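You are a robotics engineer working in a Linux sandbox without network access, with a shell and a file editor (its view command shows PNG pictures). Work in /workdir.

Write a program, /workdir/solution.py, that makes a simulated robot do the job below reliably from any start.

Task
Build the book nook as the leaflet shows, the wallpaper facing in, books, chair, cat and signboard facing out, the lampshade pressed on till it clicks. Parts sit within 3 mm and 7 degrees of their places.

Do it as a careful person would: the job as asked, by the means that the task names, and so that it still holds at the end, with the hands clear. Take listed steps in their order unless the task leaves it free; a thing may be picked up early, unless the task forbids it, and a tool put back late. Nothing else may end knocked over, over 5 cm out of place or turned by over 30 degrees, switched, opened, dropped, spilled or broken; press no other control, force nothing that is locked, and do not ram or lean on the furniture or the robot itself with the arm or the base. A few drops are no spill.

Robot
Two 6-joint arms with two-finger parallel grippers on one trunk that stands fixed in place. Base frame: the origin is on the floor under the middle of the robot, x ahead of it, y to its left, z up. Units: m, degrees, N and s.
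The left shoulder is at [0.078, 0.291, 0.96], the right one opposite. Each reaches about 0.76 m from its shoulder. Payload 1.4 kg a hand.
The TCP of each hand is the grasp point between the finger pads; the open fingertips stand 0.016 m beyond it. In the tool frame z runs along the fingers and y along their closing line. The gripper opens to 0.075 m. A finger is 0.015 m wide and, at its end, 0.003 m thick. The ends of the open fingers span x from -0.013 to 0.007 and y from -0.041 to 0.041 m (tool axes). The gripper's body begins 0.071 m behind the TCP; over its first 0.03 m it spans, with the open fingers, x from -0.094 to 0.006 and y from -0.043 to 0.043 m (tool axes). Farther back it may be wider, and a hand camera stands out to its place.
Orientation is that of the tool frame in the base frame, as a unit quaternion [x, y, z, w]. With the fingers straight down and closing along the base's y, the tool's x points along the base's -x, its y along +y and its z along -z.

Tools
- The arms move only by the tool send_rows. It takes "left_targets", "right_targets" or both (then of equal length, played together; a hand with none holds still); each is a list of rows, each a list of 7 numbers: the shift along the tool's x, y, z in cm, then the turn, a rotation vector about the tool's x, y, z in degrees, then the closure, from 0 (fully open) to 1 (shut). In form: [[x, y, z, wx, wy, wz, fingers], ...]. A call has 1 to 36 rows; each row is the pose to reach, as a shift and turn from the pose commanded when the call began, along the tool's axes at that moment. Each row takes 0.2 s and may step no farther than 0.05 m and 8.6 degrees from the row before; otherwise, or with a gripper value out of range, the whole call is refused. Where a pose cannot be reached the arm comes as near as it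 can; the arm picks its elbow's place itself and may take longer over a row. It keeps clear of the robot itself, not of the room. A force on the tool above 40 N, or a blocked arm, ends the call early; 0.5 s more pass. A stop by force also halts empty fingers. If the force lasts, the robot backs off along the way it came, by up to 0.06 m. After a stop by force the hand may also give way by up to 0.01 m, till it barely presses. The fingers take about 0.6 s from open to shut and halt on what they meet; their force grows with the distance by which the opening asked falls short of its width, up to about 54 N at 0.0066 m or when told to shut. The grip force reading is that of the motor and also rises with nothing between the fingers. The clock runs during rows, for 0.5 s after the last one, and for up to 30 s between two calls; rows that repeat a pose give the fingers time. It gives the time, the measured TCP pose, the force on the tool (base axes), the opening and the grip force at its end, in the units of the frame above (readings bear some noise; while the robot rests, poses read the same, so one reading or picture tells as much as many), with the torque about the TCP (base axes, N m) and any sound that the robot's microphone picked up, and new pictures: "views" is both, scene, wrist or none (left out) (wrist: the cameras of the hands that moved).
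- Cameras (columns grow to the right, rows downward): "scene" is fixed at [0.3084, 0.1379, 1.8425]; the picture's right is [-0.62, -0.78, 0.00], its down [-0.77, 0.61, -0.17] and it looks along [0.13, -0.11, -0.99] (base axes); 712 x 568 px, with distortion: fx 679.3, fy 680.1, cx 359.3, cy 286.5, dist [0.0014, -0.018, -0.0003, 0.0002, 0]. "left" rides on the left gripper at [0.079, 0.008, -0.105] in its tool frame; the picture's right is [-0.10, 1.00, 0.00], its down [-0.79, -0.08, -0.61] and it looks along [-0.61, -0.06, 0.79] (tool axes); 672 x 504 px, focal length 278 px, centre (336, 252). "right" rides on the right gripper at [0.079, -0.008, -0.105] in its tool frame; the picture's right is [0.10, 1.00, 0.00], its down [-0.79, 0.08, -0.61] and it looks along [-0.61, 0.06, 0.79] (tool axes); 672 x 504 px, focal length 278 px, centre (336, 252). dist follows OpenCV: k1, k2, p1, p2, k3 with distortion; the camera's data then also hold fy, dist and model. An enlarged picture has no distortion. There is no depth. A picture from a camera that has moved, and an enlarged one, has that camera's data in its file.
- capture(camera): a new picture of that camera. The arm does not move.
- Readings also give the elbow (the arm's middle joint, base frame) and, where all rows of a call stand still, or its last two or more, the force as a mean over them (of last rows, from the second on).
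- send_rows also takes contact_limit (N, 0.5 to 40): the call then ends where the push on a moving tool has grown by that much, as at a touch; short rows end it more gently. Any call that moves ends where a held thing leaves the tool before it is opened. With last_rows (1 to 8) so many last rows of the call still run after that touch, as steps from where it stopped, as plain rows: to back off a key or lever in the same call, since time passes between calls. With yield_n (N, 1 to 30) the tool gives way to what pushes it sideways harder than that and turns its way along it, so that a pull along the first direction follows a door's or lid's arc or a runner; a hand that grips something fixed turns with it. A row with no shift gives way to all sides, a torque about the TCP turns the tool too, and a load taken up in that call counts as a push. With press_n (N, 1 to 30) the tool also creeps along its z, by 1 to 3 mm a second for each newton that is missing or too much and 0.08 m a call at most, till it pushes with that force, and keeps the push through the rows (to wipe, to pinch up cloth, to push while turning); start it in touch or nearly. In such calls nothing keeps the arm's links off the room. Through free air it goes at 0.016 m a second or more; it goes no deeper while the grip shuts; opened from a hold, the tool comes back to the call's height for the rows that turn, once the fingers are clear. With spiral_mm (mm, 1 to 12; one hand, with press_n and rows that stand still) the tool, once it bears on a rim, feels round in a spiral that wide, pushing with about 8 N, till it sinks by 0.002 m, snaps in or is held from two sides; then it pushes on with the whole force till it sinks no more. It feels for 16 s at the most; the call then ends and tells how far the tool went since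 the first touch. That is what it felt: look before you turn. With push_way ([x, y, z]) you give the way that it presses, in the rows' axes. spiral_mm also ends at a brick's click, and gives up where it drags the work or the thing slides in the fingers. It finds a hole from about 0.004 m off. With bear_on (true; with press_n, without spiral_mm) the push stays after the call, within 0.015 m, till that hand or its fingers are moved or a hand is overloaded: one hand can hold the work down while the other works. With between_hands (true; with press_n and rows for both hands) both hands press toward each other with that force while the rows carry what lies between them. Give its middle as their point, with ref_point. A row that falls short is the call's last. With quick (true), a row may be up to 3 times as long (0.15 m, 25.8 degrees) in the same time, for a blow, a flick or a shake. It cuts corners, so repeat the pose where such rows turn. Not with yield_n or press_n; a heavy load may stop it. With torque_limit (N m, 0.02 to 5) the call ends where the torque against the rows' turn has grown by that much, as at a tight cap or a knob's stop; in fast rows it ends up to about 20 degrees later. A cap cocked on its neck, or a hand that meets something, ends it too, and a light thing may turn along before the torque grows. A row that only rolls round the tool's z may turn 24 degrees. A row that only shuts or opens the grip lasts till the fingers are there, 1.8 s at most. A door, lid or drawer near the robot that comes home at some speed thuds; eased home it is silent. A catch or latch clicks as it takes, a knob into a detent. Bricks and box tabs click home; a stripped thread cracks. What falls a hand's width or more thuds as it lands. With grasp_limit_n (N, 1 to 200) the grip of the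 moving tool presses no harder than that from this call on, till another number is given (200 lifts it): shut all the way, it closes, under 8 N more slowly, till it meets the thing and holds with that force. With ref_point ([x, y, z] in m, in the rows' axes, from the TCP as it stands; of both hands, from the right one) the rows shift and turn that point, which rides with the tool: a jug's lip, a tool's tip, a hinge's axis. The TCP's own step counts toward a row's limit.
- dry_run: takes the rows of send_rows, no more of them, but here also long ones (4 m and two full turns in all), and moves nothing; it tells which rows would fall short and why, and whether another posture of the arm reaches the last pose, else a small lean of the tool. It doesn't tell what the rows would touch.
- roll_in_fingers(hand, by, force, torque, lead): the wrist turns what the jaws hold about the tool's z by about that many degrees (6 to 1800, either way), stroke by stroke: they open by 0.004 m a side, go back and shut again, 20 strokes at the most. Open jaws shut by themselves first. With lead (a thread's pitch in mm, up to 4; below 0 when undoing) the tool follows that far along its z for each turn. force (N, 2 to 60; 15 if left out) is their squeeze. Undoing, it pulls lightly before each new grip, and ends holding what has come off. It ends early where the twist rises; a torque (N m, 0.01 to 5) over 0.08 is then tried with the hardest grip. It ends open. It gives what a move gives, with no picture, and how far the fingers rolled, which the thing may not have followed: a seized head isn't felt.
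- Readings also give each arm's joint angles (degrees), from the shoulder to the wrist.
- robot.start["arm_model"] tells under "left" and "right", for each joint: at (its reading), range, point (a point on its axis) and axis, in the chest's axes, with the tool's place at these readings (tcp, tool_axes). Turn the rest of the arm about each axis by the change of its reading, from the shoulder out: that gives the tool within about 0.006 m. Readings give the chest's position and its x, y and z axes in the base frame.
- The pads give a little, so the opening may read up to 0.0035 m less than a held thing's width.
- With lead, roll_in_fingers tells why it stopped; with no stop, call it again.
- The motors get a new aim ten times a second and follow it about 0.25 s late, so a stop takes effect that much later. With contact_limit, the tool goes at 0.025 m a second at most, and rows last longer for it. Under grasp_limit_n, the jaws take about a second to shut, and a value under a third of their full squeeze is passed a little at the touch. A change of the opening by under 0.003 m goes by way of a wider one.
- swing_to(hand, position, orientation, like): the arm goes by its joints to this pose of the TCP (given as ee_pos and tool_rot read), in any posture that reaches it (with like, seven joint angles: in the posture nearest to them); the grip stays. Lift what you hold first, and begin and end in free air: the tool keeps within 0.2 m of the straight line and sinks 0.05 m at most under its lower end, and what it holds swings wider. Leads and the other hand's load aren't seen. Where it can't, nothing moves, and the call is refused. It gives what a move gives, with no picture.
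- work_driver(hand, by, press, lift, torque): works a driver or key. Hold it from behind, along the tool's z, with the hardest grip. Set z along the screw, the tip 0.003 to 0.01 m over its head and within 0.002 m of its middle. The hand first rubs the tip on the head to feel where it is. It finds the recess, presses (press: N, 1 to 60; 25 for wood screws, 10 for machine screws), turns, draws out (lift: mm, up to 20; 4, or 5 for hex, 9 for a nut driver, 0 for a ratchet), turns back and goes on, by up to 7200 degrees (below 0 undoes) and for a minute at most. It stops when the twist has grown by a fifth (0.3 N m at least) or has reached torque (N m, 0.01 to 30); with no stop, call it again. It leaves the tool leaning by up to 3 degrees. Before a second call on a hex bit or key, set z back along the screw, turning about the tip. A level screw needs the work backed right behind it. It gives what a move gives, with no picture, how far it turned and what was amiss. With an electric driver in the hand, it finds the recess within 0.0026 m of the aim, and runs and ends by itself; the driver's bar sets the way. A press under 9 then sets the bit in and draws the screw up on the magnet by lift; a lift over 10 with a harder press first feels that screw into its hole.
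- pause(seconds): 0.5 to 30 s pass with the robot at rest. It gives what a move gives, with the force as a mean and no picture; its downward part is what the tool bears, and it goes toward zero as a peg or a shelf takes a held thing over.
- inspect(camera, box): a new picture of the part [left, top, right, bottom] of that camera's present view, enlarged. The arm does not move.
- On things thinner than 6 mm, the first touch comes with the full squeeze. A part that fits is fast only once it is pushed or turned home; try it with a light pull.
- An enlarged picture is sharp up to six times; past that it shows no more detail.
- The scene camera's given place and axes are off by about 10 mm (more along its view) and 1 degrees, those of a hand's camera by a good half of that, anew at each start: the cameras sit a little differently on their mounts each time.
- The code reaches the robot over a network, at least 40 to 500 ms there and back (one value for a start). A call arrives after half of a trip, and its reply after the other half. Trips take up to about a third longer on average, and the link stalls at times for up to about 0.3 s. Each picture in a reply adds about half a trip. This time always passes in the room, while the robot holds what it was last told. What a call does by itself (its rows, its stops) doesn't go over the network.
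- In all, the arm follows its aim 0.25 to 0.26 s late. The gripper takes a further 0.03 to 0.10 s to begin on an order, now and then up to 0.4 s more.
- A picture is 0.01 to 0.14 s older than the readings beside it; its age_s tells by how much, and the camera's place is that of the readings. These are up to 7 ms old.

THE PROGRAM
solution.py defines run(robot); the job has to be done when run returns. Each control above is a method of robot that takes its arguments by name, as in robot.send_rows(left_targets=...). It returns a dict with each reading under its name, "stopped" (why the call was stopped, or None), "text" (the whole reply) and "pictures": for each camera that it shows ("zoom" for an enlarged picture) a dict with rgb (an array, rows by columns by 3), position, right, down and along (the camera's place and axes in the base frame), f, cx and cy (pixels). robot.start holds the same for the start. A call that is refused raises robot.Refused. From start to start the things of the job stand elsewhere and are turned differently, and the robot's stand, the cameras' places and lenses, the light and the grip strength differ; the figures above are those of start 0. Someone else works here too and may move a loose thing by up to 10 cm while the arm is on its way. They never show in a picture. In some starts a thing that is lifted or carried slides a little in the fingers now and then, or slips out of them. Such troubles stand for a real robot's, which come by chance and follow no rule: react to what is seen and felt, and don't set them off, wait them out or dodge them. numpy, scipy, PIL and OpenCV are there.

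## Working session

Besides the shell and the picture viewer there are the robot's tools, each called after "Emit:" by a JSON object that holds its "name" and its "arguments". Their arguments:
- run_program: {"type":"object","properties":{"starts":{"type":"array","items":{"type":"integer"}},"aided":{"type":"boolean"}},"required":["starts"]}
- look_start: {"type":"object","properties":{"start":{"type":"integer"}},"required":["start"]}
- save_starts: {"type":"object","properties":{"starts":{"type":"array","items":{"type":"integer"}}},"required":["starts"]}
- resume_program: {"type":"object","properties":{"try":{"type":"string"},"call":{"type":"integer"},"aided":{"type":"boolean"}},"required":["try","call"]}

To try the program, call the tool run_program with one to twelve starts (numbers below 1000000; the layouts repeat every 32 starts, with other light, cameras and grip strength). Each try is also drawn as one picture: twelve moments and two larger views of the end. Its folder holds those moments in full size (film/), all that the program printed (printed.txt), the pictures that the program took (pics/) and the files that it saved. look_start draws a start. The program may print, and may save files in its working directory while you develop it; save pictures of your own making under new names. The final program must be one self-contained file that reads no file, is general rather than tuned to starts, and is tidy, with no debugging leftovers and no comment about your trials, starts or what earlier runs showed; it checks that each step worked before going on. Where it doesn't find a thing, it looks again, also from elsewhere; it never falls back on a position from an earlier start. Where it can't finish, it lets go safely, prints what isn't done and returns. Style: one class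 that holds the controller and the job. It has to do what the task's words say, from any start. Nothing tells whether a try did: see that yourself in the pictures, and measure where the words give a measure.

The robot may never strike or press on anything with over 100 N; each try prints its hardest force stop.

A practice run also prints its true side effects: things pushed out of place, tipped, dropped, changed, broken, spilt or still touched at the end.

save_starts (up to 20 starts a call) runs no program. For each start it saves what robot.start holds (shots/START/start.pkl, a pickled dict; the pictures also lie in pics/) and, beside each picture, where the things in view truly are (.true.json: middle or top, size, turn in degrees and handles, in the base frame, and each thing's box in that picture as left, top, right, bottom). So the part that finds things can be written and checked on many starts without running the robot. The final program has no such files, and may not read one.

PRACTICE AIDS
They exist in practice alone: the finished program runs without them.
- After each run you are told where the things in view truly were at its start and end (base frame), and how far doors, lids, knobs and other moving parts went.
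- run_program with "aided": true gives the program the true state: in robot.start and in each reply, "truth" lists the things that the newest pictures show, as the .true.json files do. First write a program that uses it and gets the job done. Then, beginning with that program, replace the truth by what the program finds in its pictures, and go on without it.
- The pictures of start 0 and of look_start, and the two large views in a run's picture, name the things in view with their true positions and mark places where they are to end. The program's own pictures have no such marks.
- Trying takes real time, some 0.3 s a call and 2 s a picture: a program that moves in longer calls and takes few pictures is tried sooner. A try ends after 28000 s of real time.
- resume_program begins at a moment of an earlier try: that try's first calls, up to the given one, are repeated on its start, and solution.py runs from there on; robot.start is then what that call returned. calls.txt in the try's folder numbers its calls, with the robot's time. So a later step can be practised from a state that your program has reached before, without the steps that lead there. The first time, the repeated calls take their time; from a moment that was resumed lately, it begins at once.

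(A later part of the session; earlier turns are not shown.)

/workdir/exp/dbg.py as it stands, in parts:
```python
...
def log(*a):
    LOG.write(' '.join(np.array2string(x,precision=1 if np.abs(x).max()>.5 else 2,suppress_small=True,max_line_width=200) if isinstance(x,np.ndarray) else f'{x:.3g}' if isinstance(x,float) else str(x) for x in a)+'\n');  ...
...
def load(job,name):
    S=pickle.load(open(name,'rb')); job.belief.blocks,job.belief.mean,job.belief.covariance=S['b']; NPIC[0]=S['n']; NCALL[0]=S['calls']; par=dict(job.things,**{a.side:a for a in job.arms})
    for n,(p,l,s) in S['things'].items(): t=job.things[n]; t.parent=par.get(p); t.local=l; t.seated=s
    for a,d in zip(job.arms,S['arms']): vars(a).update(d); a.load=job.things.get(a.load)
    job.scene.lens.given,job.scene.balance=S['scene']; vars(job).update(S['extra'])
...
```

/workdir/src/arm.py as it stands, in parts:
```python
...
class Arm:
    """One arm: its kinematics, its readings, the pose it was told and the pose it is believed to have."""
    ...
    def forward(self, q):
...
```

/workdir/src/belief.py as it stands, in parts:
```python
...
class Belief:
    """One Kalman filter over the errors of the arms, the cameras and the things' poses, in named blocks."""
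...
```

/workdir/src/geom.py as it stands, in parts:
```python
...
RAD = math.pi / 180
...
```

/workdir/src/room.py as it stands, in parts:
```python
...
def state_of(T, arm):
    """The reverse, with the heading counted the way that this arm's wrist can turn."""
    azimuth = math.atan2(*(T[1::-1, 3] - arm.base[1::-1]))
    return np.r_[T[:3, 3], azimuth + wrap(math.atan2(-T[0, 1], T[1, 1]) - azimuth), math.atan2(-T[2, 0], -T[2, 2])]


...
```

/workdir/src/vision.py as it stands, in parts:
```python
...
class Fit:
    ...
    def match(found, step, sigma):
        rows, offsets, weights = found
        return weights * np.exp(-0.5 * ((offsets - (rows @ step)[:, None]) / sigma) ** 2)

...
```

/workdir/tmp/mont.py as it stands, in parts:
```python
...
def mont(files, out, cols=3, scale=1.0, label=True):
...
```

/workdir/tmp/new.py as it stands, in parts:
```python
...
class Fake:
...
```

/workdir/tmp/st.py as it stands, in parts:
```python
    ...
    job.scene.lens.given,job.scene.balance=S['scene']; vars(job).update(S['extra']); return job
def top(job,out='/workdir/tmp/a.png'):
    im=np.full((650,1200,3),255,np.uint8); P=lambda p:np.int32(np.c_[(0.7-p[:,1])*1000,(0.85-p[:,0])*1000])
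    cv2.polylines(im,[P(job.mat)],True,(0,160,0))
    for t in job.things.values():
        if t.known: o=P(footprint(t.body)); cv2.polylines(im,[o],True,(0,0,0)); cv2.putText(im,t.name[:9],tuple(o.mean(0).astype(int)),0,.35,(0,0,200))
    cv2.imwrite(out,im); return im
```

```bash
cd /workdir && cat > tmp/p.py <<'EOF'
# montage of overlay pictures: python3 tmp/p.py RUN 33/168 36/48 ...
import sys,cv2,numpy as np
run=sys.argv[1]; ims=[]
for a in sys.argv[2:]:
    s,n=a.split('/'); im=cv2.resize(cv2.imread(f'/workdir/runs/{run}_start{s}/p{int(n):03d}.jpg'),(560,420),interpolation=cv2.INTER_AREA); cv2.putText(im,a,(4,16),0,.55,(0,255,255),2); ims.append(im)
c=3 if len(ims)>4 or len(ims)==3 else 2
while len(ims)%c: ims.append(0*ims[0])
cv2.imwrite('/workdir/tmp/a.png',np.vstack([np.hstack(ims[i:i+c]) for i in range(0,len(ims),c)]))
EOF
cat > tmp/l.sh <<'EOF'
#!/bin/bash
# log lines around pictures: tmp/l.sh RUN START P1 P2
awk -v a=$3 -v b=$4 '{if(match($0,/(fit|look) p[0-9]+/)){split(substr($0,RSTART,RLENGTH),x," p");p=x[2]+0} if(p>=a&&p<=b)print}' /workdir/runs/$1_start$2/log.txt | sed 's/^ *//; s/  */ /g; s/\[ /[/g' | cut -c1-${5:-150}
EOF
chmod +x tmp/l.sh; tmp/l.sh 018 33 168 168; tmp/l.sh 018 36 48 48; tmp/l.sh 018 38 179 179; tmp/l.sh 018 41 40 42; python3 tmp/p.py 018 33/168 36/48 38/179 41/40 41/41 41/42
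```

```text
fit p168 l wall rack 0.51 n72 d [-2.5 1.1 -0.7 -0.1 0.1 0.9] sd [2.1 1.8 1.4 0.2 0.2 0.3] 0.1s
fit p168 l wall rack 0.96 n63 d [-3.3 -18.5 -0.2 -0. 0. 0.1] sd [10.2 10.2 1.4 0.2 0.2 4. ] 0.1s
fit p168 l window wall 0.06 n215 d [-0.8 -0.6 0.6 0.3 -0.2 -0.2] sd [1.7 0.4 1.4 0.5 0.5 0.3] 0.1s
fit p168 l window wall 0.32 n180 d [-5.9 15.1 -0.1 0.4 0.2 3.5] sd [5.3 5. 1.4 0.5 0.5 4. ] 0.4s
!! TROUBLE the window wall is not where it was t838 c419 p168
> review t840 c420 cpu213
> explore [] t848 c422 cpu215
Traceback ~~^^^^^^^^^^^^^^^^^^^^^^^^^^^^^^^^^^^^^^^^^^^^
File "solution.py", line 1532, in transfer
costs = self.hold_costs(part, part.pose, self.bodies([part]))
^^^^^^^^^
File "solution.py", line 738, in pose
return self.parent.pose @ self.relative if self.parent else self.relative
^^^^^^^^^^^^^
File "solution.py", line 734, in relative
return self.local @ from_vector(self.belief[self.name])
~~~~~~~~~~~^~~~~~~~~~~~~~~~~~~~~~~~~~~~~~~~~~~~~
ValueError: matmul: Input operand 0 does not have enough dimensions (has 0, gufunc core with signature (n?,k),(k,m?)->(n?,m?) requires 1)

END t848 c422 p169 cpu215 ['window wall', 'picture wall', 'clock wall', 'back beam', 'front beam', 'signboard']
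fit p48 l wall rack 0.10 n82 d [-1.3 -0.4 -0.8 0. 0.2 -0. ] sd [1.5 1.6 1.3 0.2 0.3 0.3] 0.1s
fit p48 l wall rack 0.21 n79 d [-31.9 -0.2 -0.6 0. 0.2 -0. ] sd [10.1 10.1 1.3 0.2 0.3 4. ] 0.1s
fit p48 l clock wall 0.09 n143 d [-1. 0.9 0.5 0.1 -0.3 -0.1] sd [1.6 1.6 1.4 0.5 0.6 0.4] 0.3s
fit p48 l clock wall 0.18 n94 d [-2.5 13.4 -1.9 -0. 0.2 1.5] sd [5.2 5.3 1.4 0.5 0.6 4. ] 0.5s
!! TROUBLE the clock wall is not where it was t272 c77 p48
> review t274 c78 cpu130
> explore [] t280 c80 cpu133
> slide wall rack [501. 325.2 755. 16.8] [481. 325.2 755. 76.8] t280 c80 cpu133
Traceback try: return old(self,*a,**k)
~~~^^^^^^^^^^^^^
File "solution.py", line 1812, in slide
there = goal @ inv(board.pose) @ handle.pose
^^^^^^^^^^^
File "solution.py", line 738, in pose
return self.parent.pose @ self.relative if self.parent else self.relative
^^^^^^^^^^^^^
File "solution.py", line 734, in relative
return self.local @ from_vector(self.belief[self.name])
~~~~~~~~~~~^~~~~~~~~~~~~~~~~~~~~~~~~~~~~~~~~~~~~
ValueError: matmul: Input operand 0 does not have enough dimensions (has 0, gufunc core with signature (n?,k),(k,m?)->(n?,m?) requires 1)

END t280 c80 p49 cpu133 ['red shelf', 'green shelf', 'blue shelf', 'pot plant', 'lamp stand', 'lampshade', 'armchair', 'footstool', 'table leg', 'tabl
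fit p179 l small rack 0.98 n207 d [2.4 1.3 -1. 0.2 -0.3 -0.1] sd [1.2 1.2 1. 0.2 0.2 0.2] 0.1s
fit p179 l railing 0.46 n87 d [0.4 0.1 -0. -0.3 0.4 -0.7] sd [0.5 0.4 0.3 0.5 0.5 0.3] 0.1s
fit p179 l railing 0.48 n89 d [0.7 0.2 0. -0. -0. -1. ] sd [5. 5. 0.3 0.5 0.5 4. ] 0.2s
!! TROUBLE the railing is not where it was t1083 c472 p179
> review t1086 c473 cpu208
> explore [] t1091 c475 cpu209
Traceback ~~^^^^^^^^^^^^^^^^^^^^^^^^^^^^^^^^^^^^^^^^^^^^
File "solution.py", line 1532, in transfer
costs = self.hold_costs(part, part.pose, self.bodies([part]))
^^^^^^^^^
File "solution.py", line 738, in pose
return self.parent.pose @ self.relative if self.parent else self.relative
^^^^^^^^^^^^^
File "solution.py", line 734, in relative
return self.local @ from_vector(self.belief[self.name])
~~~~~~~~~~~^~~~~~~~~~~~~~~~~~~~~~~~~~~~~~~~~~~~~
ValueError: matmul: Input operand 0 does not have enough dimensions (has 0, gufunc core with signature (n?,k),(k,m?)->(n?,m?) requires 1)

END t1091 c475 p180 cpu209 ['railing', 'cat', 'window wall', 'picture wall', 'clock wall', 'back beam', 'front beam', 'signboard']
fit p40 l clock wall 0.85 n121 d [0.4 -0.4 -1.9 -0.1 -0.1 -0. ] sd [1.2 1.5 1. 0.3 0.2 0.2] 0.1s
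fit p41 l wall rack 0.04 n209 d [-1.1 -6. 0.1 0.1 0.1 0.2] sd [3.6 3.6 1.5 1.8 1.8 2.3] 0.2s
fit p41 l wall rack 0.28 n243 d [36.7 -15.7 0.9 1.3 -2.8 0.8] sd [20.3 20.3 1.5 1.8 1.8 8.3] 0.5s
> let_go t271 c75 cpu115
fit p42 l wall rack 0.26 n109 d [-0.1 -1.1 -0.2 -0.1 -0. -0.4] sd [2.7 2.7 1.2 0.3 0.2 2. ] 0.1s
fit p42 l wall rack 0.26 n105 d [-0.3 -1. 0. -0. -0. -0.5] sd [5.7 5.7 1.2 0.3 0.2 4.5] 0.2s
!! TROUBLE the wall rack is not where it was t276 c78 p42
> review t278 c79 cpu115
```

View /workdir/tmp/a.png

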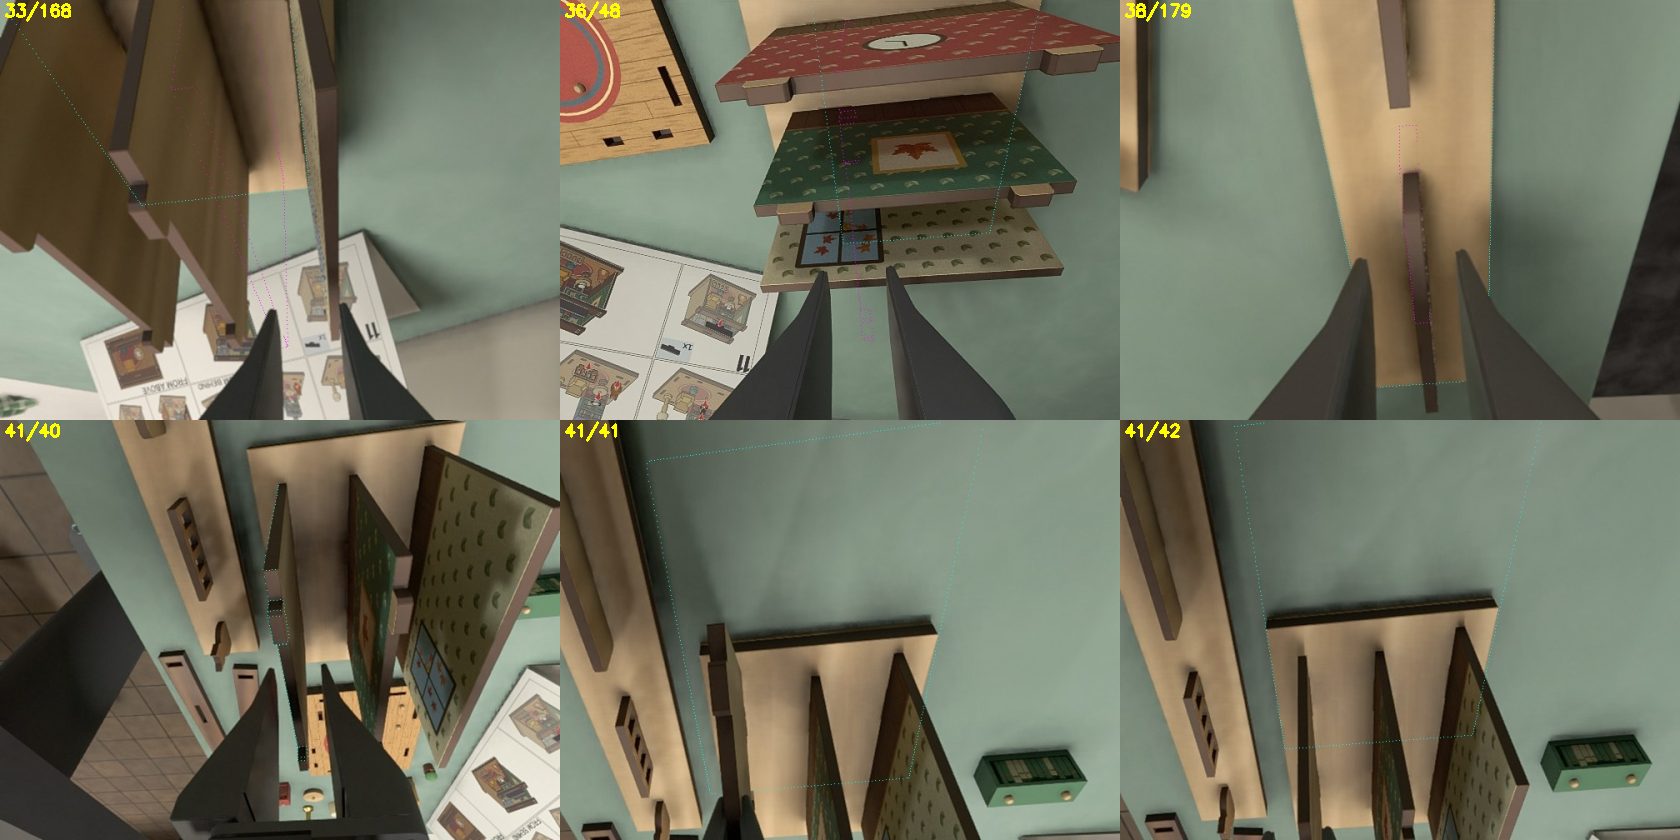

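```bash
cd /workdir && tmp/l.sh 018 41 38 54 | grep -v "^fit" | cut -c1-120 | head -20; grep "small rack\|railing" runs/018_start38/log.txt | head -8 | cut -c1-130; ls runs/018_start41/film | tr '\n' ' '; n=$(grep -m1 "fit p.* small rack" runs/018_start38/log.txt | awk '{print substr($2,2)}'); python3 tmp/p.py 018 38/$n 41/48 41/49 41/50 41/52 41/54
```

```text
recognise teapot 0.835 [375.7 -46.7 740. 96.4]
> slide wall rack [487. 262.4 755.1 -87. ] [487. 382.4 755.1 -87. ] t210 c64 cpu113
> take left clock wall lean 7.5 head 0 skew 0 [445.1 260.2 755.1 -87. ] t210 c64 cpu113
> let_go t271 c75 cpu115
!! TROUBLE the wall rack is not where it was t276 c78 p42
> review t278 c79 cpu115
recognise wall rack 1.5 [486.6 263.6 755. -87.3]
> explore [] t285 c82 cpu121
> slide wall rack [486.6 263.6 755.1 -87.3] [487. 382.4 755.1 -87. ] t285 c82 cpu121
> take left clock wall lean 7.5 head 180 skew 0 [444.7 261.6 755.1 -87.3] t285 c82 cpu121
!! TROUBLE the clock wall has moved t296 c84 p45
> review t299 c85 cpu122
> explore [] t304 c87 cpu125
> slide wall rack [486.7 264. 755. -87.3] [487. 382.4 755.1 -87. ] t304 c87 cpu125
> take left clock wall lean 7.5 head 180 skew 0 [445. 270. 755.1 -87.4] t304 c87 cpu125
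> let_go t324 c95 cpu127
!! TROUBLE the wall rack is not where it was t329 c98 p50
> review t331 c99 cpu128
recognise wall rack 1.45 [486.1 264.5 755. -87.3]
> explore [] t336 c102 cpu133
      fit p5 s small rack 1.00 n216 d [-3.7  0.7 -3.2  0.2 -0.2 -0.2] sd [9.6 7.2 0.8 0.1 0.1 3.1] 0.2s
      fit p5 s small rack 1.00 n215 d [ 3.7 -0.7 -3.1 -0.2  0.2 -0.3] sd [9.6 7.2 0.8 0.1 0.1 3.1] 0.2s
    recognise small rack 1.6 [414.9 439.5 755.   92.9]
      fit p5 s small rack 1.00 n215 d [ 2.4 -0.2 -2.8 -0.2  0.2 -0.1] sd [9.6 7.2 0.8 0.1 0.1 3.1] 0.2s
> take left railing lean 7.5 head 0 skew 0 [437.1 473.5 754.7  90.9] t1067 c468 cpu207
      fit p179 l small rack 0.98 n207 d [ 2.4  1.3 -1.   0.2 -0.3 -0.1] sd [1.2 1.2 1.  0.2 0.2 0.2] 0.1s
      fit p179 l railing 0.46 n87 d [ 0.4  0.1 -0.  -0.3  0.4 -0.7] sd [0.5 0.4 0.3 0.5 0.5 0.3] 0.1s
      fit p179 l railing 0.48 n89 d [ 0.7  0.2  0.  -0.  -0.  -1. ] sd [5.  5.  0.3 0.5 0.5 4. ] 0.2s
00_0s.png 01_21s.png 02_45s.png 03_56s.png 04_83s.png 05_99s.png 06_125s.png 07_161s.png 08_203s.png 09_262s.png 10_313s.png 11_356s.png [ WARN:0@0.056] global loadsave.cpp:275 findDecoder imread_('/workdir/runs/018_start41/p054.jpg'): can't open/read file: check file path/integrity
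Traceback (most recent call last):
  File "/workdir/tmp/p.py", line 5, in <module>
    s,n=a.split('/'); im=cv2.resize(cv2.imread(f'/workdir/runs/{run}_start{s}/p{int(n):03d}.jpg'),(560,420),interpolation=cv2.INTER_AREA); cv2.putText(im,a,(4,16),0,.55,(0,255,255),2); ims.append(im)
                         ~~~~~~~~~~^^^^^^^^^^^^^^^^^^^^^^^^^^^^^^^^^^^^^^^^^^^^^^^^^^^^^^^^^^^^^^^^^^^^^^^^^^^^^^^^^^^^^^^^^^^^^^^^^^^^^^
cv2.error: OpenCV(4.12.0) /io/opencv/modules/imgproc/src/resize.cpp:4208: error: (-215:Assertion failed) !ssize.empty() in function 'resize'
```

View /workdir/tmp/a.png

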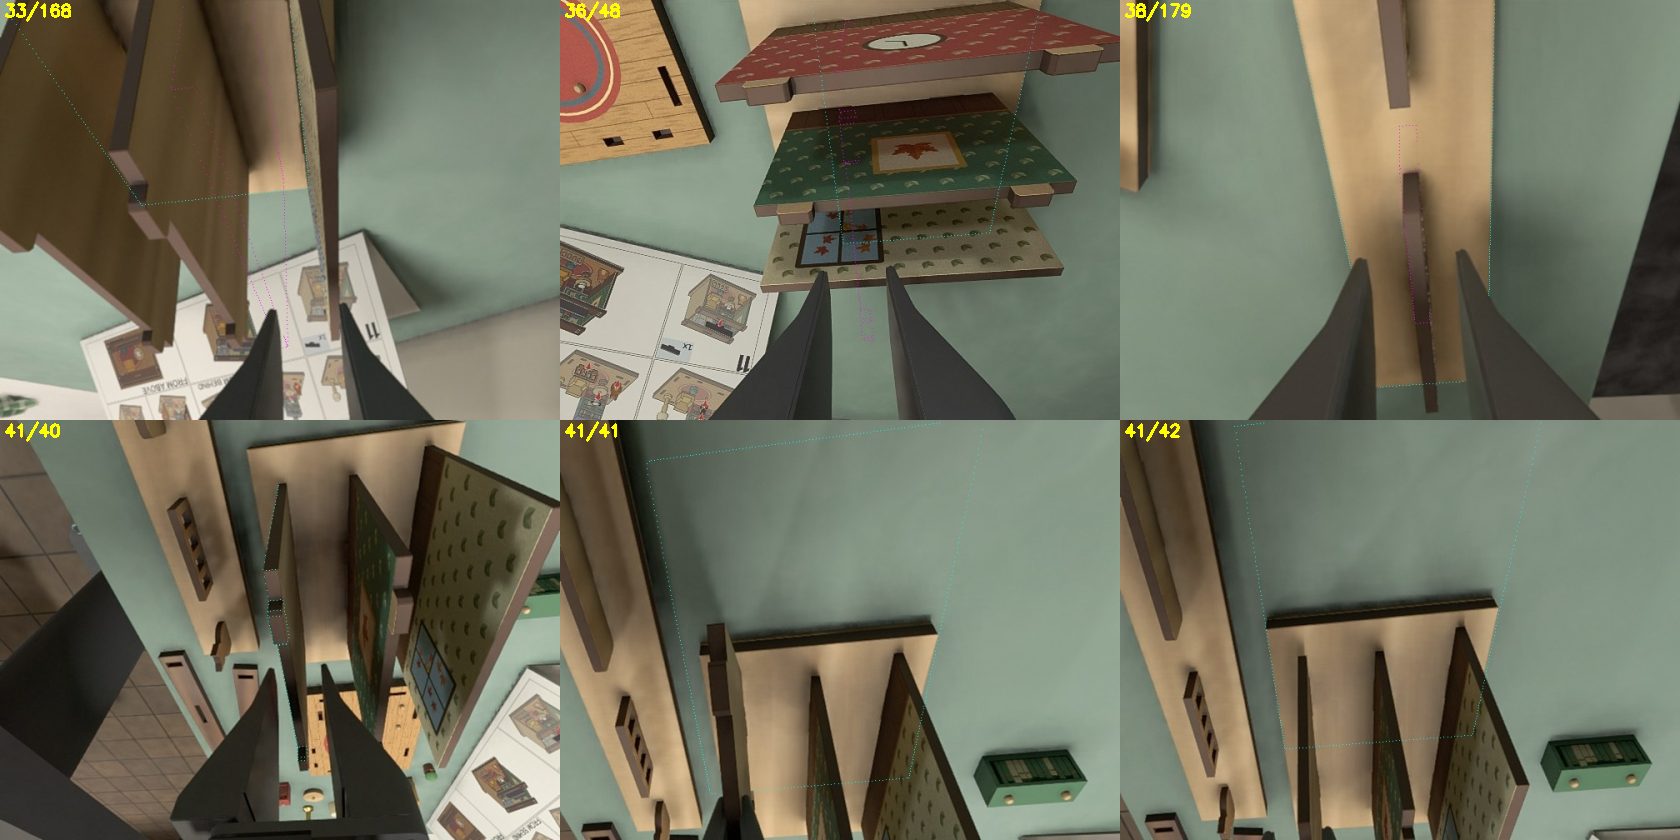

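```bash
cd /workdir && cat > tmp/x.py <<'EOF'
import pickle,numpy as np
exec(open('/workdir/tmp/new.py').read())
arm=Arm(Fake(0),'left',Belief())
def sends(p):
    f=open(p,'rb')
    while 1:
        try: yield pickle.load(f)
        except EOFError: return
for s in sends('runs/018_start41/sends.pkl'):
    if 68<=s['call']<=77 or 91<=s['call']<=96: 
        T=arm.forward(s['q']); print(s['call'],s['by'],len(s['aims']),'tcp',T[:3,3]*1e3,'lean',round(state_of(T,arm)[4]/RAD,1),'aim-q',(s['aims'][-1]-s['q'])/RAD,s['F'])
mont([f'runs/018_start41/film/{n}.png' for n in('09_262s','10_313s','11_356s')]+[f'runs/018_start41/p0{n}.jpg' for n in(48,49,50)],'tmp/a.png',3,.75)
EOF
python3 tmp/x.py
```

```text
69 go 7 tcp [447.92 250.81 871.97] lean 9.6 aim-q [ 0.3   0.8   0.29 -0.27  0.41  0.16] [-2.4, -1.7, 1.7]
71 go 4 tcp [448.04 248.46 872.47] lean 9.7 aim-q [-0.26 -0.35  0.55 -0.45  0.44 -0.1 ] [3.4, -0.3, 0.9]
72 take 1 tcp [446.41 248.1  871.22] lean 9.7 aim-q [-0.19 -0.37  0.29 -0.44  0.4   0.11] [4.5, -0.8, 1.2]
73 push 22 tcp [446.18 348.76 884.14] lean 15.9 aim-q [ 0.85  2.47  0.7  -2.75 -6.36  0.71] [-6.5, -3.5, 6.7]
74 relax 2 tcp [445.83 346.3  885.49] lean 16.1 aim-q [ 0.35  0.31 -0.01 -0.09 -0.11  0.4 ] [2.8, 0.4, 2.0]
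76 let_go 1 tcp [445.82 347.04 885.58] lean 16.1 aim-q [ 0.23  0.32 -0.   -0.1  -0.13  0.29] [0.2, -0.4, 1.3]
77 go 7 tcp [445.44 346.6  929.95] lean 16.2 aim-q [ 0.09 -0.8  -0.57  0.39 -0.02  0.21] [1.5, 0.9, -1.5]
92 take 1 tcp [448.64 255.5  870.48] lean 5.0 aim-q [ 0.19  0.61  0.13 -0.18 -0.37 -0.03] [4.2, -0.9, 3.6]
93 push 22 tcp [453.59 371.7  869.59] lean 4.4 aim-q [ 0.18  0.8  -0.44 -0.17 -0.95 -0.08] [-4.7, -1.8, -0.3]
94 relax 2 tcp [453.7  370.78 870.21] lean 4.3 aim-q [ 0.07  0.04 -0.09 -0.18  0.01  0.04] [-4.3, -0.9, -1.0]
96 let_go 1 tcp [453.81 371.23 870.32] lean 4.3 aim-q [ 0.    0.04 -0.07 -0.16 -0.01  0.02] [-2.3, -0.5, -0.3]
```

View /workdir/tmp/a.png

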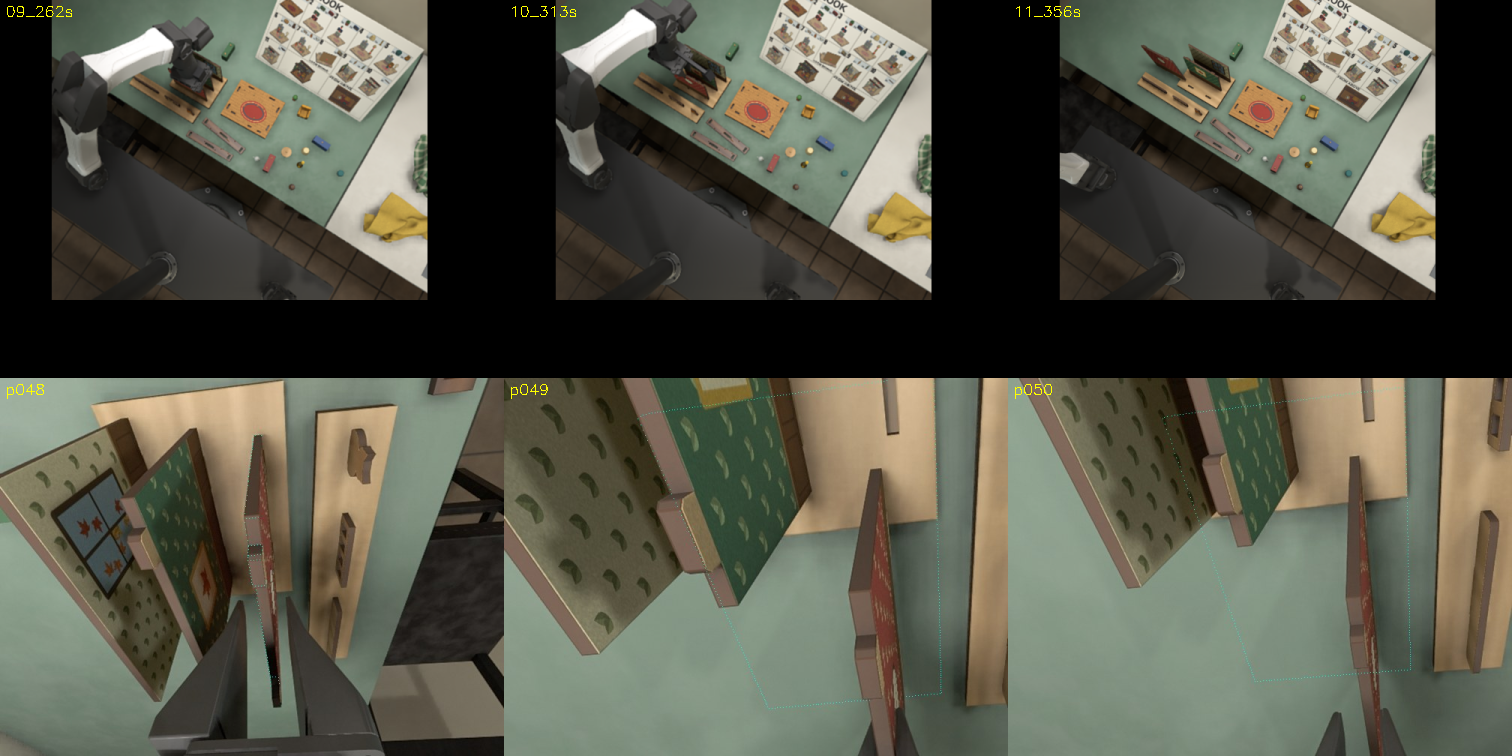

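```bash
cd /workdir && tmp/l.sh 018 32 57 62 140 | head -24; tmp/l.sh 018 43 112 123 130 | grep -v "^fit p11[2-9]\|^fit p12[01]"; python3 tmp/p.py 018 32/59 32/60 32/61 43/114 43/115 43/123
```

```text
fit p57 l teapot 0.39 n178 d [-0.3 0.3 -0.5 0. -0.1 -3.2] sd [2.5 2.6 1. 0.3 0.2 2. ] 0.1s
fit p57 l teapot 0.49 n165 d [-0.4 0.3 -0.6 0. -0.1 -14.7] sd [5.6 5.7 1. 0.3 0.2 4.5] 0.1s
> take left red shelf lean 53 head 90 skew -26 [688.1 20.5 740. -60. ] t420 c131 cpu126
send left 19 q [-30.2 80.1 28.1 21.6 -26.8 -22.3] aim-q [-0.1 1.1 -2.1 1.5 0.3 0.4] tcp [679. 22. 800.]
fit p58 l red shelf 0.76 n478 d [1.7 0. 1.7 0.1 -0.2 -0.2] sd [1.7 2. 1.9 0.2 0.3 0.3] 0.2s
fit p58 l red shelf 0.76 n478 d [1.7 0.1 1.7 0.1 -0.2 -0.3] sd [5.3 5.4 1.9 0.2 0.3 4. ] 0.3s
fit p59 l red shelf 0.66 n475 d [1.1 -0.2 1.1 0. -0.1 -0.2] sd [1. 1. 1.7 0.2 0.2 0.2] 0.2s
fit p60 l red shelf 0.39 n484 d [0.3 0.6 1.4 0.5 0.2 -0.3] sd [1.1 1.8 2.5 1.2 0.9 0.9] 0.3s
fit p60 l red shelf 0.43 n443 d [-1.6 -1.2 1.2 -0.4 0.2 13.8] sd [2.7 3.1 3.6 6.1 6.1 3.1] 0.5s
> mount red shelf gap 57.7 in hand [-17.8 -0. -22.9 -41.6 41.6 -82.9] t444 c138 cpu128
fit p61 l floor 0.94 n466 d [-1.9 2.8 1.5 0.2 0. 0.6] sd [1.5 1.5 1.4 0.2 0.2 0.3] 0.2s
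fit p61 l red shelf 0.48 n295 d [-1.9 -0.6 0.9 -1.8 -0.2 1.2] sd [1.1 1.8 2.5 1.2 0.9 0.9] 0.1s
fit p61 l red shelf 0.51 n309 d [-2.4 -3.5 1.1 -0.7 -0.1 8.6] sd [2.7 3.1 3.6 6.1 6.1 3.1] 0.2s
look p61 red shelf before [-0.2 -1.3 20.9 -0.6 0.2 -0.1] after [1.7 -3.3 19.2 -0.8 0.2 -0.6] F [3.1 -3. -1.6]
fit p62 l floor 0.95 n404 d [-0.28 0.25 -0.21 -0.07 0.06 0.15] sd [0.8 1. 1.2 0.2 0.2 0.2] 0.1s
fit p62 l red shelf 0.45 n298 d [0. 3.2 1.3 0.1 0.3 0.2] sd [1.1 1.8 2.5 1.2 0.9 0.9] 0.1s
fit p62 l red shelf 0.49 n307 d [-2.5 -3.4 1.1 -0.7 0.1 8.6] sd [2.8 3.1 3.6 6.1 6.1 3.1] 0.2s
look p62 red shelf before [-2.2 -2.2 3.8 -0.4 0.4 0.1] after [-2. -2. 4.2 -0.3 0.2 0.1] F [-0.9 -0.8 2.6]
look p112 lampshade before [-0.7 -0.1 20.9 -0.2 0.3 0.1] after [0.2 -1. 18.1 -0.4 -0.2 0.4] F [8.8 6.5 -0.3]
look p113 lampshade before [-0.6 -0.6 10.2 -0.2 -0. 0.1] after [-0.8 -0.3 10.4 -0.2 -0.3 0.1] F [0.8 -0.1 2. ]
call 281 None ['heard: snap']
look p114 lampshade before [-1.4 -0.1 0.3 0.1 0.3 0.1] after [-1.1 0.4 -1. -0.1 -0.1 0.1] F [2.3 3. 1. ]
> let_go t629 c284 cpu147
APPROVE p115 lampshade True [-0.1 0.2 -0.1 -0.4 -0.6 -0. ]
> take left armchair lean 43 head 0 skew 0 [684.3 64.1 739.9 -6.2] t632 c287 cpu155
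> set_down [610. 10. 740. -60.] t666 c298 cpu157
> let_go t675 c301 cpu157
> take right armchair lean 50 head 90 skew 0 [605.8 10.6 740. -60.5] t678 c304 cpu157
fit p122 r armchair 0.76 n299 d [-0.2 -0.7 0.3 0.2 -0.2 -0.3] sd [1.1 0.9 1. 1.2 0.9 0.9] 0.2s
fit p122 r armchair 0.76 n300 d [-0.2 -0.8 0.3 0.1 -0.2 -0.3] sd [2.7 2.6 2.7 6.1 6.1 3.1] 0.3s
> mount armchair gap 36.8 in hand [-12.1 0.2 -21.1 -39.4 38.9 -83.9] t705 c314 cpu159
fit p123 r floor 0.59 n475 d [-1.6 -0.9 2.5 -0. 0.2 0.2] sd [1.3 1.4 1.4 0.2 0.2 0.2] 0.2s
fit p123 r floor 0.59 n467 d [-1.6 -0.9 2.5 -0.1 0.2 0.2] sd [4.2 4.2 1.4 0.2 0.2 2. ] 0.2s
fit p123 r floor 0.60 n473 d [-1.6 -0.9 2.5 -0.1 0.2 0.2] sd [20. 20. 1.4 0.2 0.2 6. ] 0.5s
!! TROUBLE the floor plate is not where it was t710 c316 p123
> review t713 c317 cpu160
```

View /workdir/tmp/a.png

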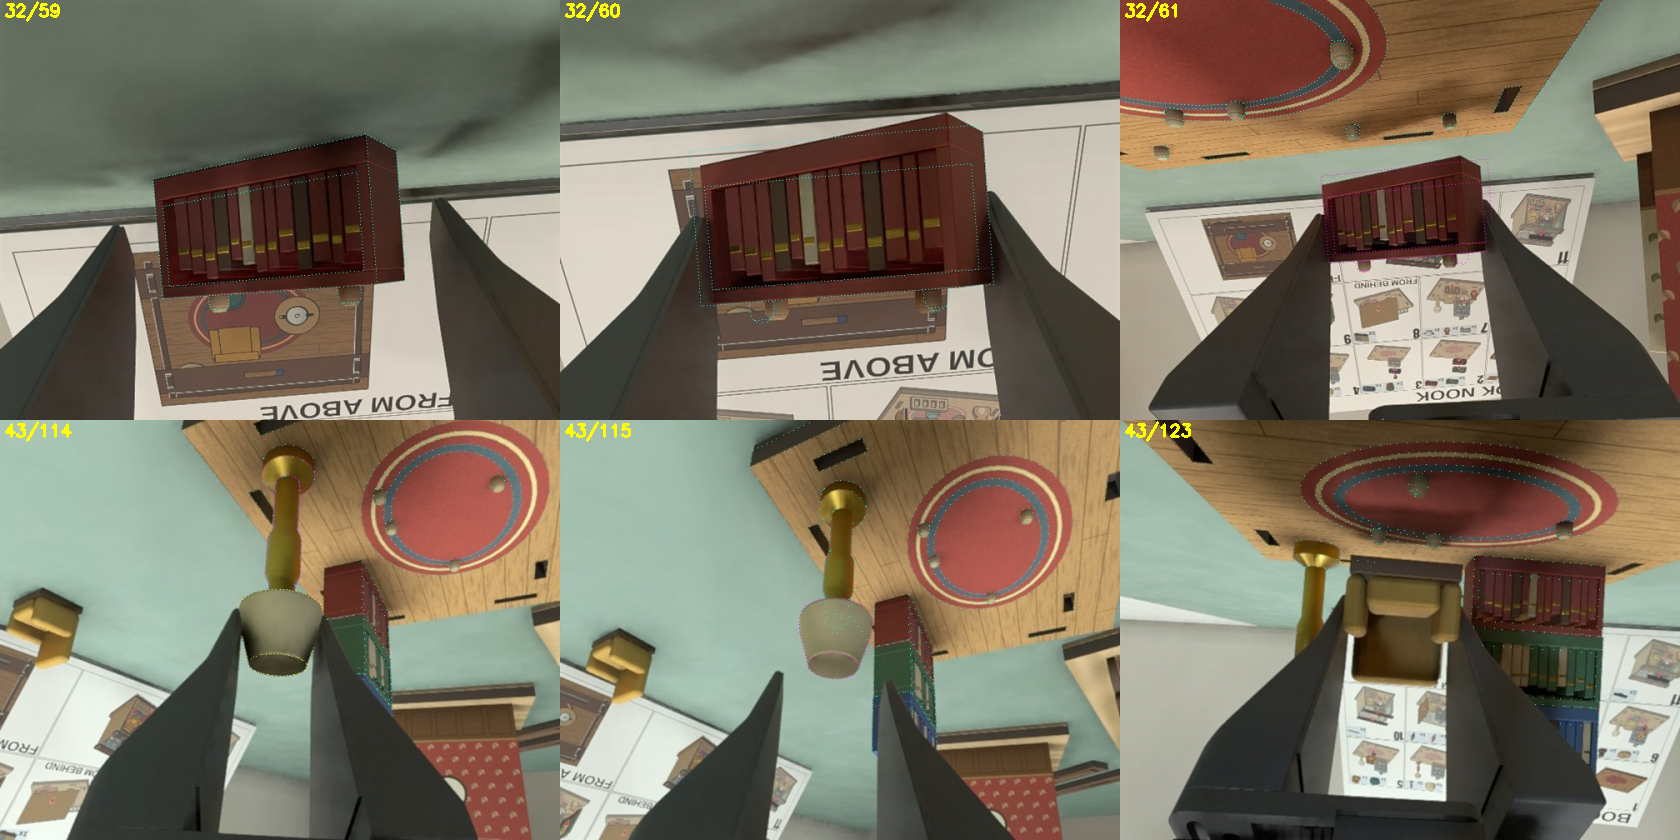

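```bash
cd /workdir && for s in 33 38 43; do echo "== $s"; grep "look p\|> mount\|send " runs/018_start$s/log.txt | sed 's/^ *//; s/  */ /g; s/\[ /[/g' | python3 -c "
import sys,re
for l in sys.stdin:
    if l.startswith('> mount'): print('\n'+l[8:18],end=': ')
    elif l.startswith('look'):
        b,a=[[float(v) for v in x.split()] for x in re.findall(r'\[(.*?)\]',l)[:2]]; print(f'({a[0]:.1f} {a[1]:.1f} {a[2]:.1f})',end='')
"; echo; done | cut -c1-420
```

```text
== 33

red shelf : (3.0 0.0 18.0)(-0.2 -0.0 9.7)(-2.3 1.9 4.6)(-1.7 3.7 11.3)(-0.2 1.2 9.9)(0.3 -0.1 0.8)
green shel: (0.1 1.3 21.0)(0.5 -1.7 4.2)(0.9 -1.0 5.1)(0.2 -1.2 6.7)(-0.3 -1.0 0.1)
blue shelf: (0.8 -0.1 20.0)(2.3 -0.3 4.7)(0.8 -0.7 6.0)(-0.3 -0.2 -0.1)
pot plant : (-1.6 -1.3 18.5)(1.0 -0.1 5.6)(0.6 -0.5 0.9)
lamp stand: (-0.3 -0.3 19.0)(-0.1 0.2 6.7)(0.2 -0.2 0.6)
lampshade : (-0.9 3.3 22.1)(-0.3 -0.2 6.9)(-1.6 2.6 3.6)
armchair g: (2.9 -2.9 15.6)(0.2 -1.1 5.0)(-0.2 1.2 0.4)
footstool : (0.6 -1.1 20.1)(0.0 0.3 9.5)(-0.2 -0.4 -0.7)
table leg : (-0.6 1.4 18.7)(-0.6 1.9 9.0)(0.2 0.7 6.8)(0.4 -0.7 -1.4)
table disc: (-0.2 -0.0 21.6)(-0.9 0.1 7.3)(0.5 0.6 0.2)
teapot gap: (0.6 -0.9 19.9)(-0.4 1.1 7.8)(0.4 -1.2 -0.9)
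railing ga: (-1.4 -0.3 25.3)(-1.6 -0.7 9.2)(-0.7 -0.1 12.0)(-0.6 -0.1 0.1)
cat gap 4.: (-2.0 0.9 25.0)(0.9 -0.1 13.7)(-1.3 -0.0 -0.3)
== 38

red shelf : (1.4 -0.0 19.7)(0.8 1.5 9.6)(0.9 1.6 9.5)(0.5 -1.6 4.9)(-0.1 -0.5 -0.2)
green shel: (-0.2 -0.4 21.0)(0.4 1.7 8.7)(0.1 0.4 6.9)(0.9 2.6 4.5)(-0.6 0.9 8.0)(0.8 4.1 8.3)(1.8 2.0 10.4)(1.8 0.6 10.7)(1.9 1.4 4.5)(-3.0 1.7 8.7)(-1.4 1.0 8.4)(-1.0 1.7 4.6)(0.5 1.1 8.2)(1.0 1.1 3.1)(4.2 -0.8 6.0)(3.0 1.7 7.5)(3.9 2.6 12.3)(4.4 4.7 6.2)(-3.0 3.7 7.5)(-3.2 2.0 12.0)(-2.0 1.8 7.9)(-1.7 3.3 4.7)
green shel: (0.1 1.4 20.5)(1.0 2.1 9.4)(0.2 2.5 10.0)(0.4 1.3 9.0)(0.2 0.1 0.4)
blue shelf: (-1.5 2.0 23.5)(-1.3 1.0 6.8)(0.9 -0.1 7.6)(0.6 0.2 -0.0)
pot plant : (2.2 -0.5 19.9)(-1.2 -0.7 4.3)(0.1 -0.1 5.4)(0.2 0.5 0.3)
lamp stand: (0.3 -1.2 18.4)(0.1 0.3 5.5)(-0.4 0.3 0.0)
lampshade : (-2.5 0.3 18.6)(-1.1 -0.3 9.9)(-0.4 0.8 -0.3)
armchair g: (-0.3 -0.4 15.1)(-0.8 -1.8 4.5)(0.4 0.6 5.2)(-0.4 0.8 -0.1)
footstool : (0.5 2.5 19.7)(0.1 -1.2 5.9)(0.2 -1.0 3.9)(-0.1 -1.3 6.6)(-0.7 -0.1 7.1)(0.4 0.5 -0.3)
table leg : (-0.8 -1.5 20.3)(0.4 -1.6 5.5)(-1.1 0.1 8.6)(-0.4 0.2 0.1)
table disc: (-2.1 0.5 19.2)(0.3 1.1 6.4)(1.3 3.4 4.6)(1.0 -0.4 7.2)(-0.0 1.1 -0.0)
teapot gap: (0.2 -1.6 20.6)(-1.7 -1.5 4.3)(-0.1 -1.3 10.5)(0.8 0.1 9.6)(-0.2 0.9 0.4)
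== 43

red shelf : (1.0 1.4 21.1)(1.0 2.5 9.7)(-0.4 -2.6 7.7)(-0.3 -1.5 6.8)(-0.1 -2.4 4.2)(-0.2 -0.2 9.2)(0.1 -0.3 -0.2)
green shel: (1.9 -0.1 23.9)(0.2 -0.8 6.0)(-0.2 -0.5 0.0)
blue shelf: (4.4 3.9 14.2)(2.5 -0.2 4.6)(0.4 0.3 7.9)(-0.2 0.4 -0.0)
pot plant : (0.5 1.5 19.4)(-0.4 2.1 9.0)(-0.4 -1.4 6.3)(-0.1 2.2 11.1)(-0.1 2.1 6.3)(-0.1 1.6 10.9)(0.1 1.7 11.1)(-0.1 2.9 11.3)(-0.1 -1.2 1.3)
lamp stand: (-0.8 2.3 17.6)(-3.1 -1.0 9.8)(-1.9 1.0 8.4)(-1.4 -0.3 7.7)(-0.0 0.3 -0.6)
lampshade : (0.2 -1.0 18.1)(-0.8 -0.3 10.4)(-1.1 0.4 -1.0)
armchair g: 
armchair g: 
armchair g: 
armchair g: 
armchair g: 
armchair g: 
armchair g: 
```

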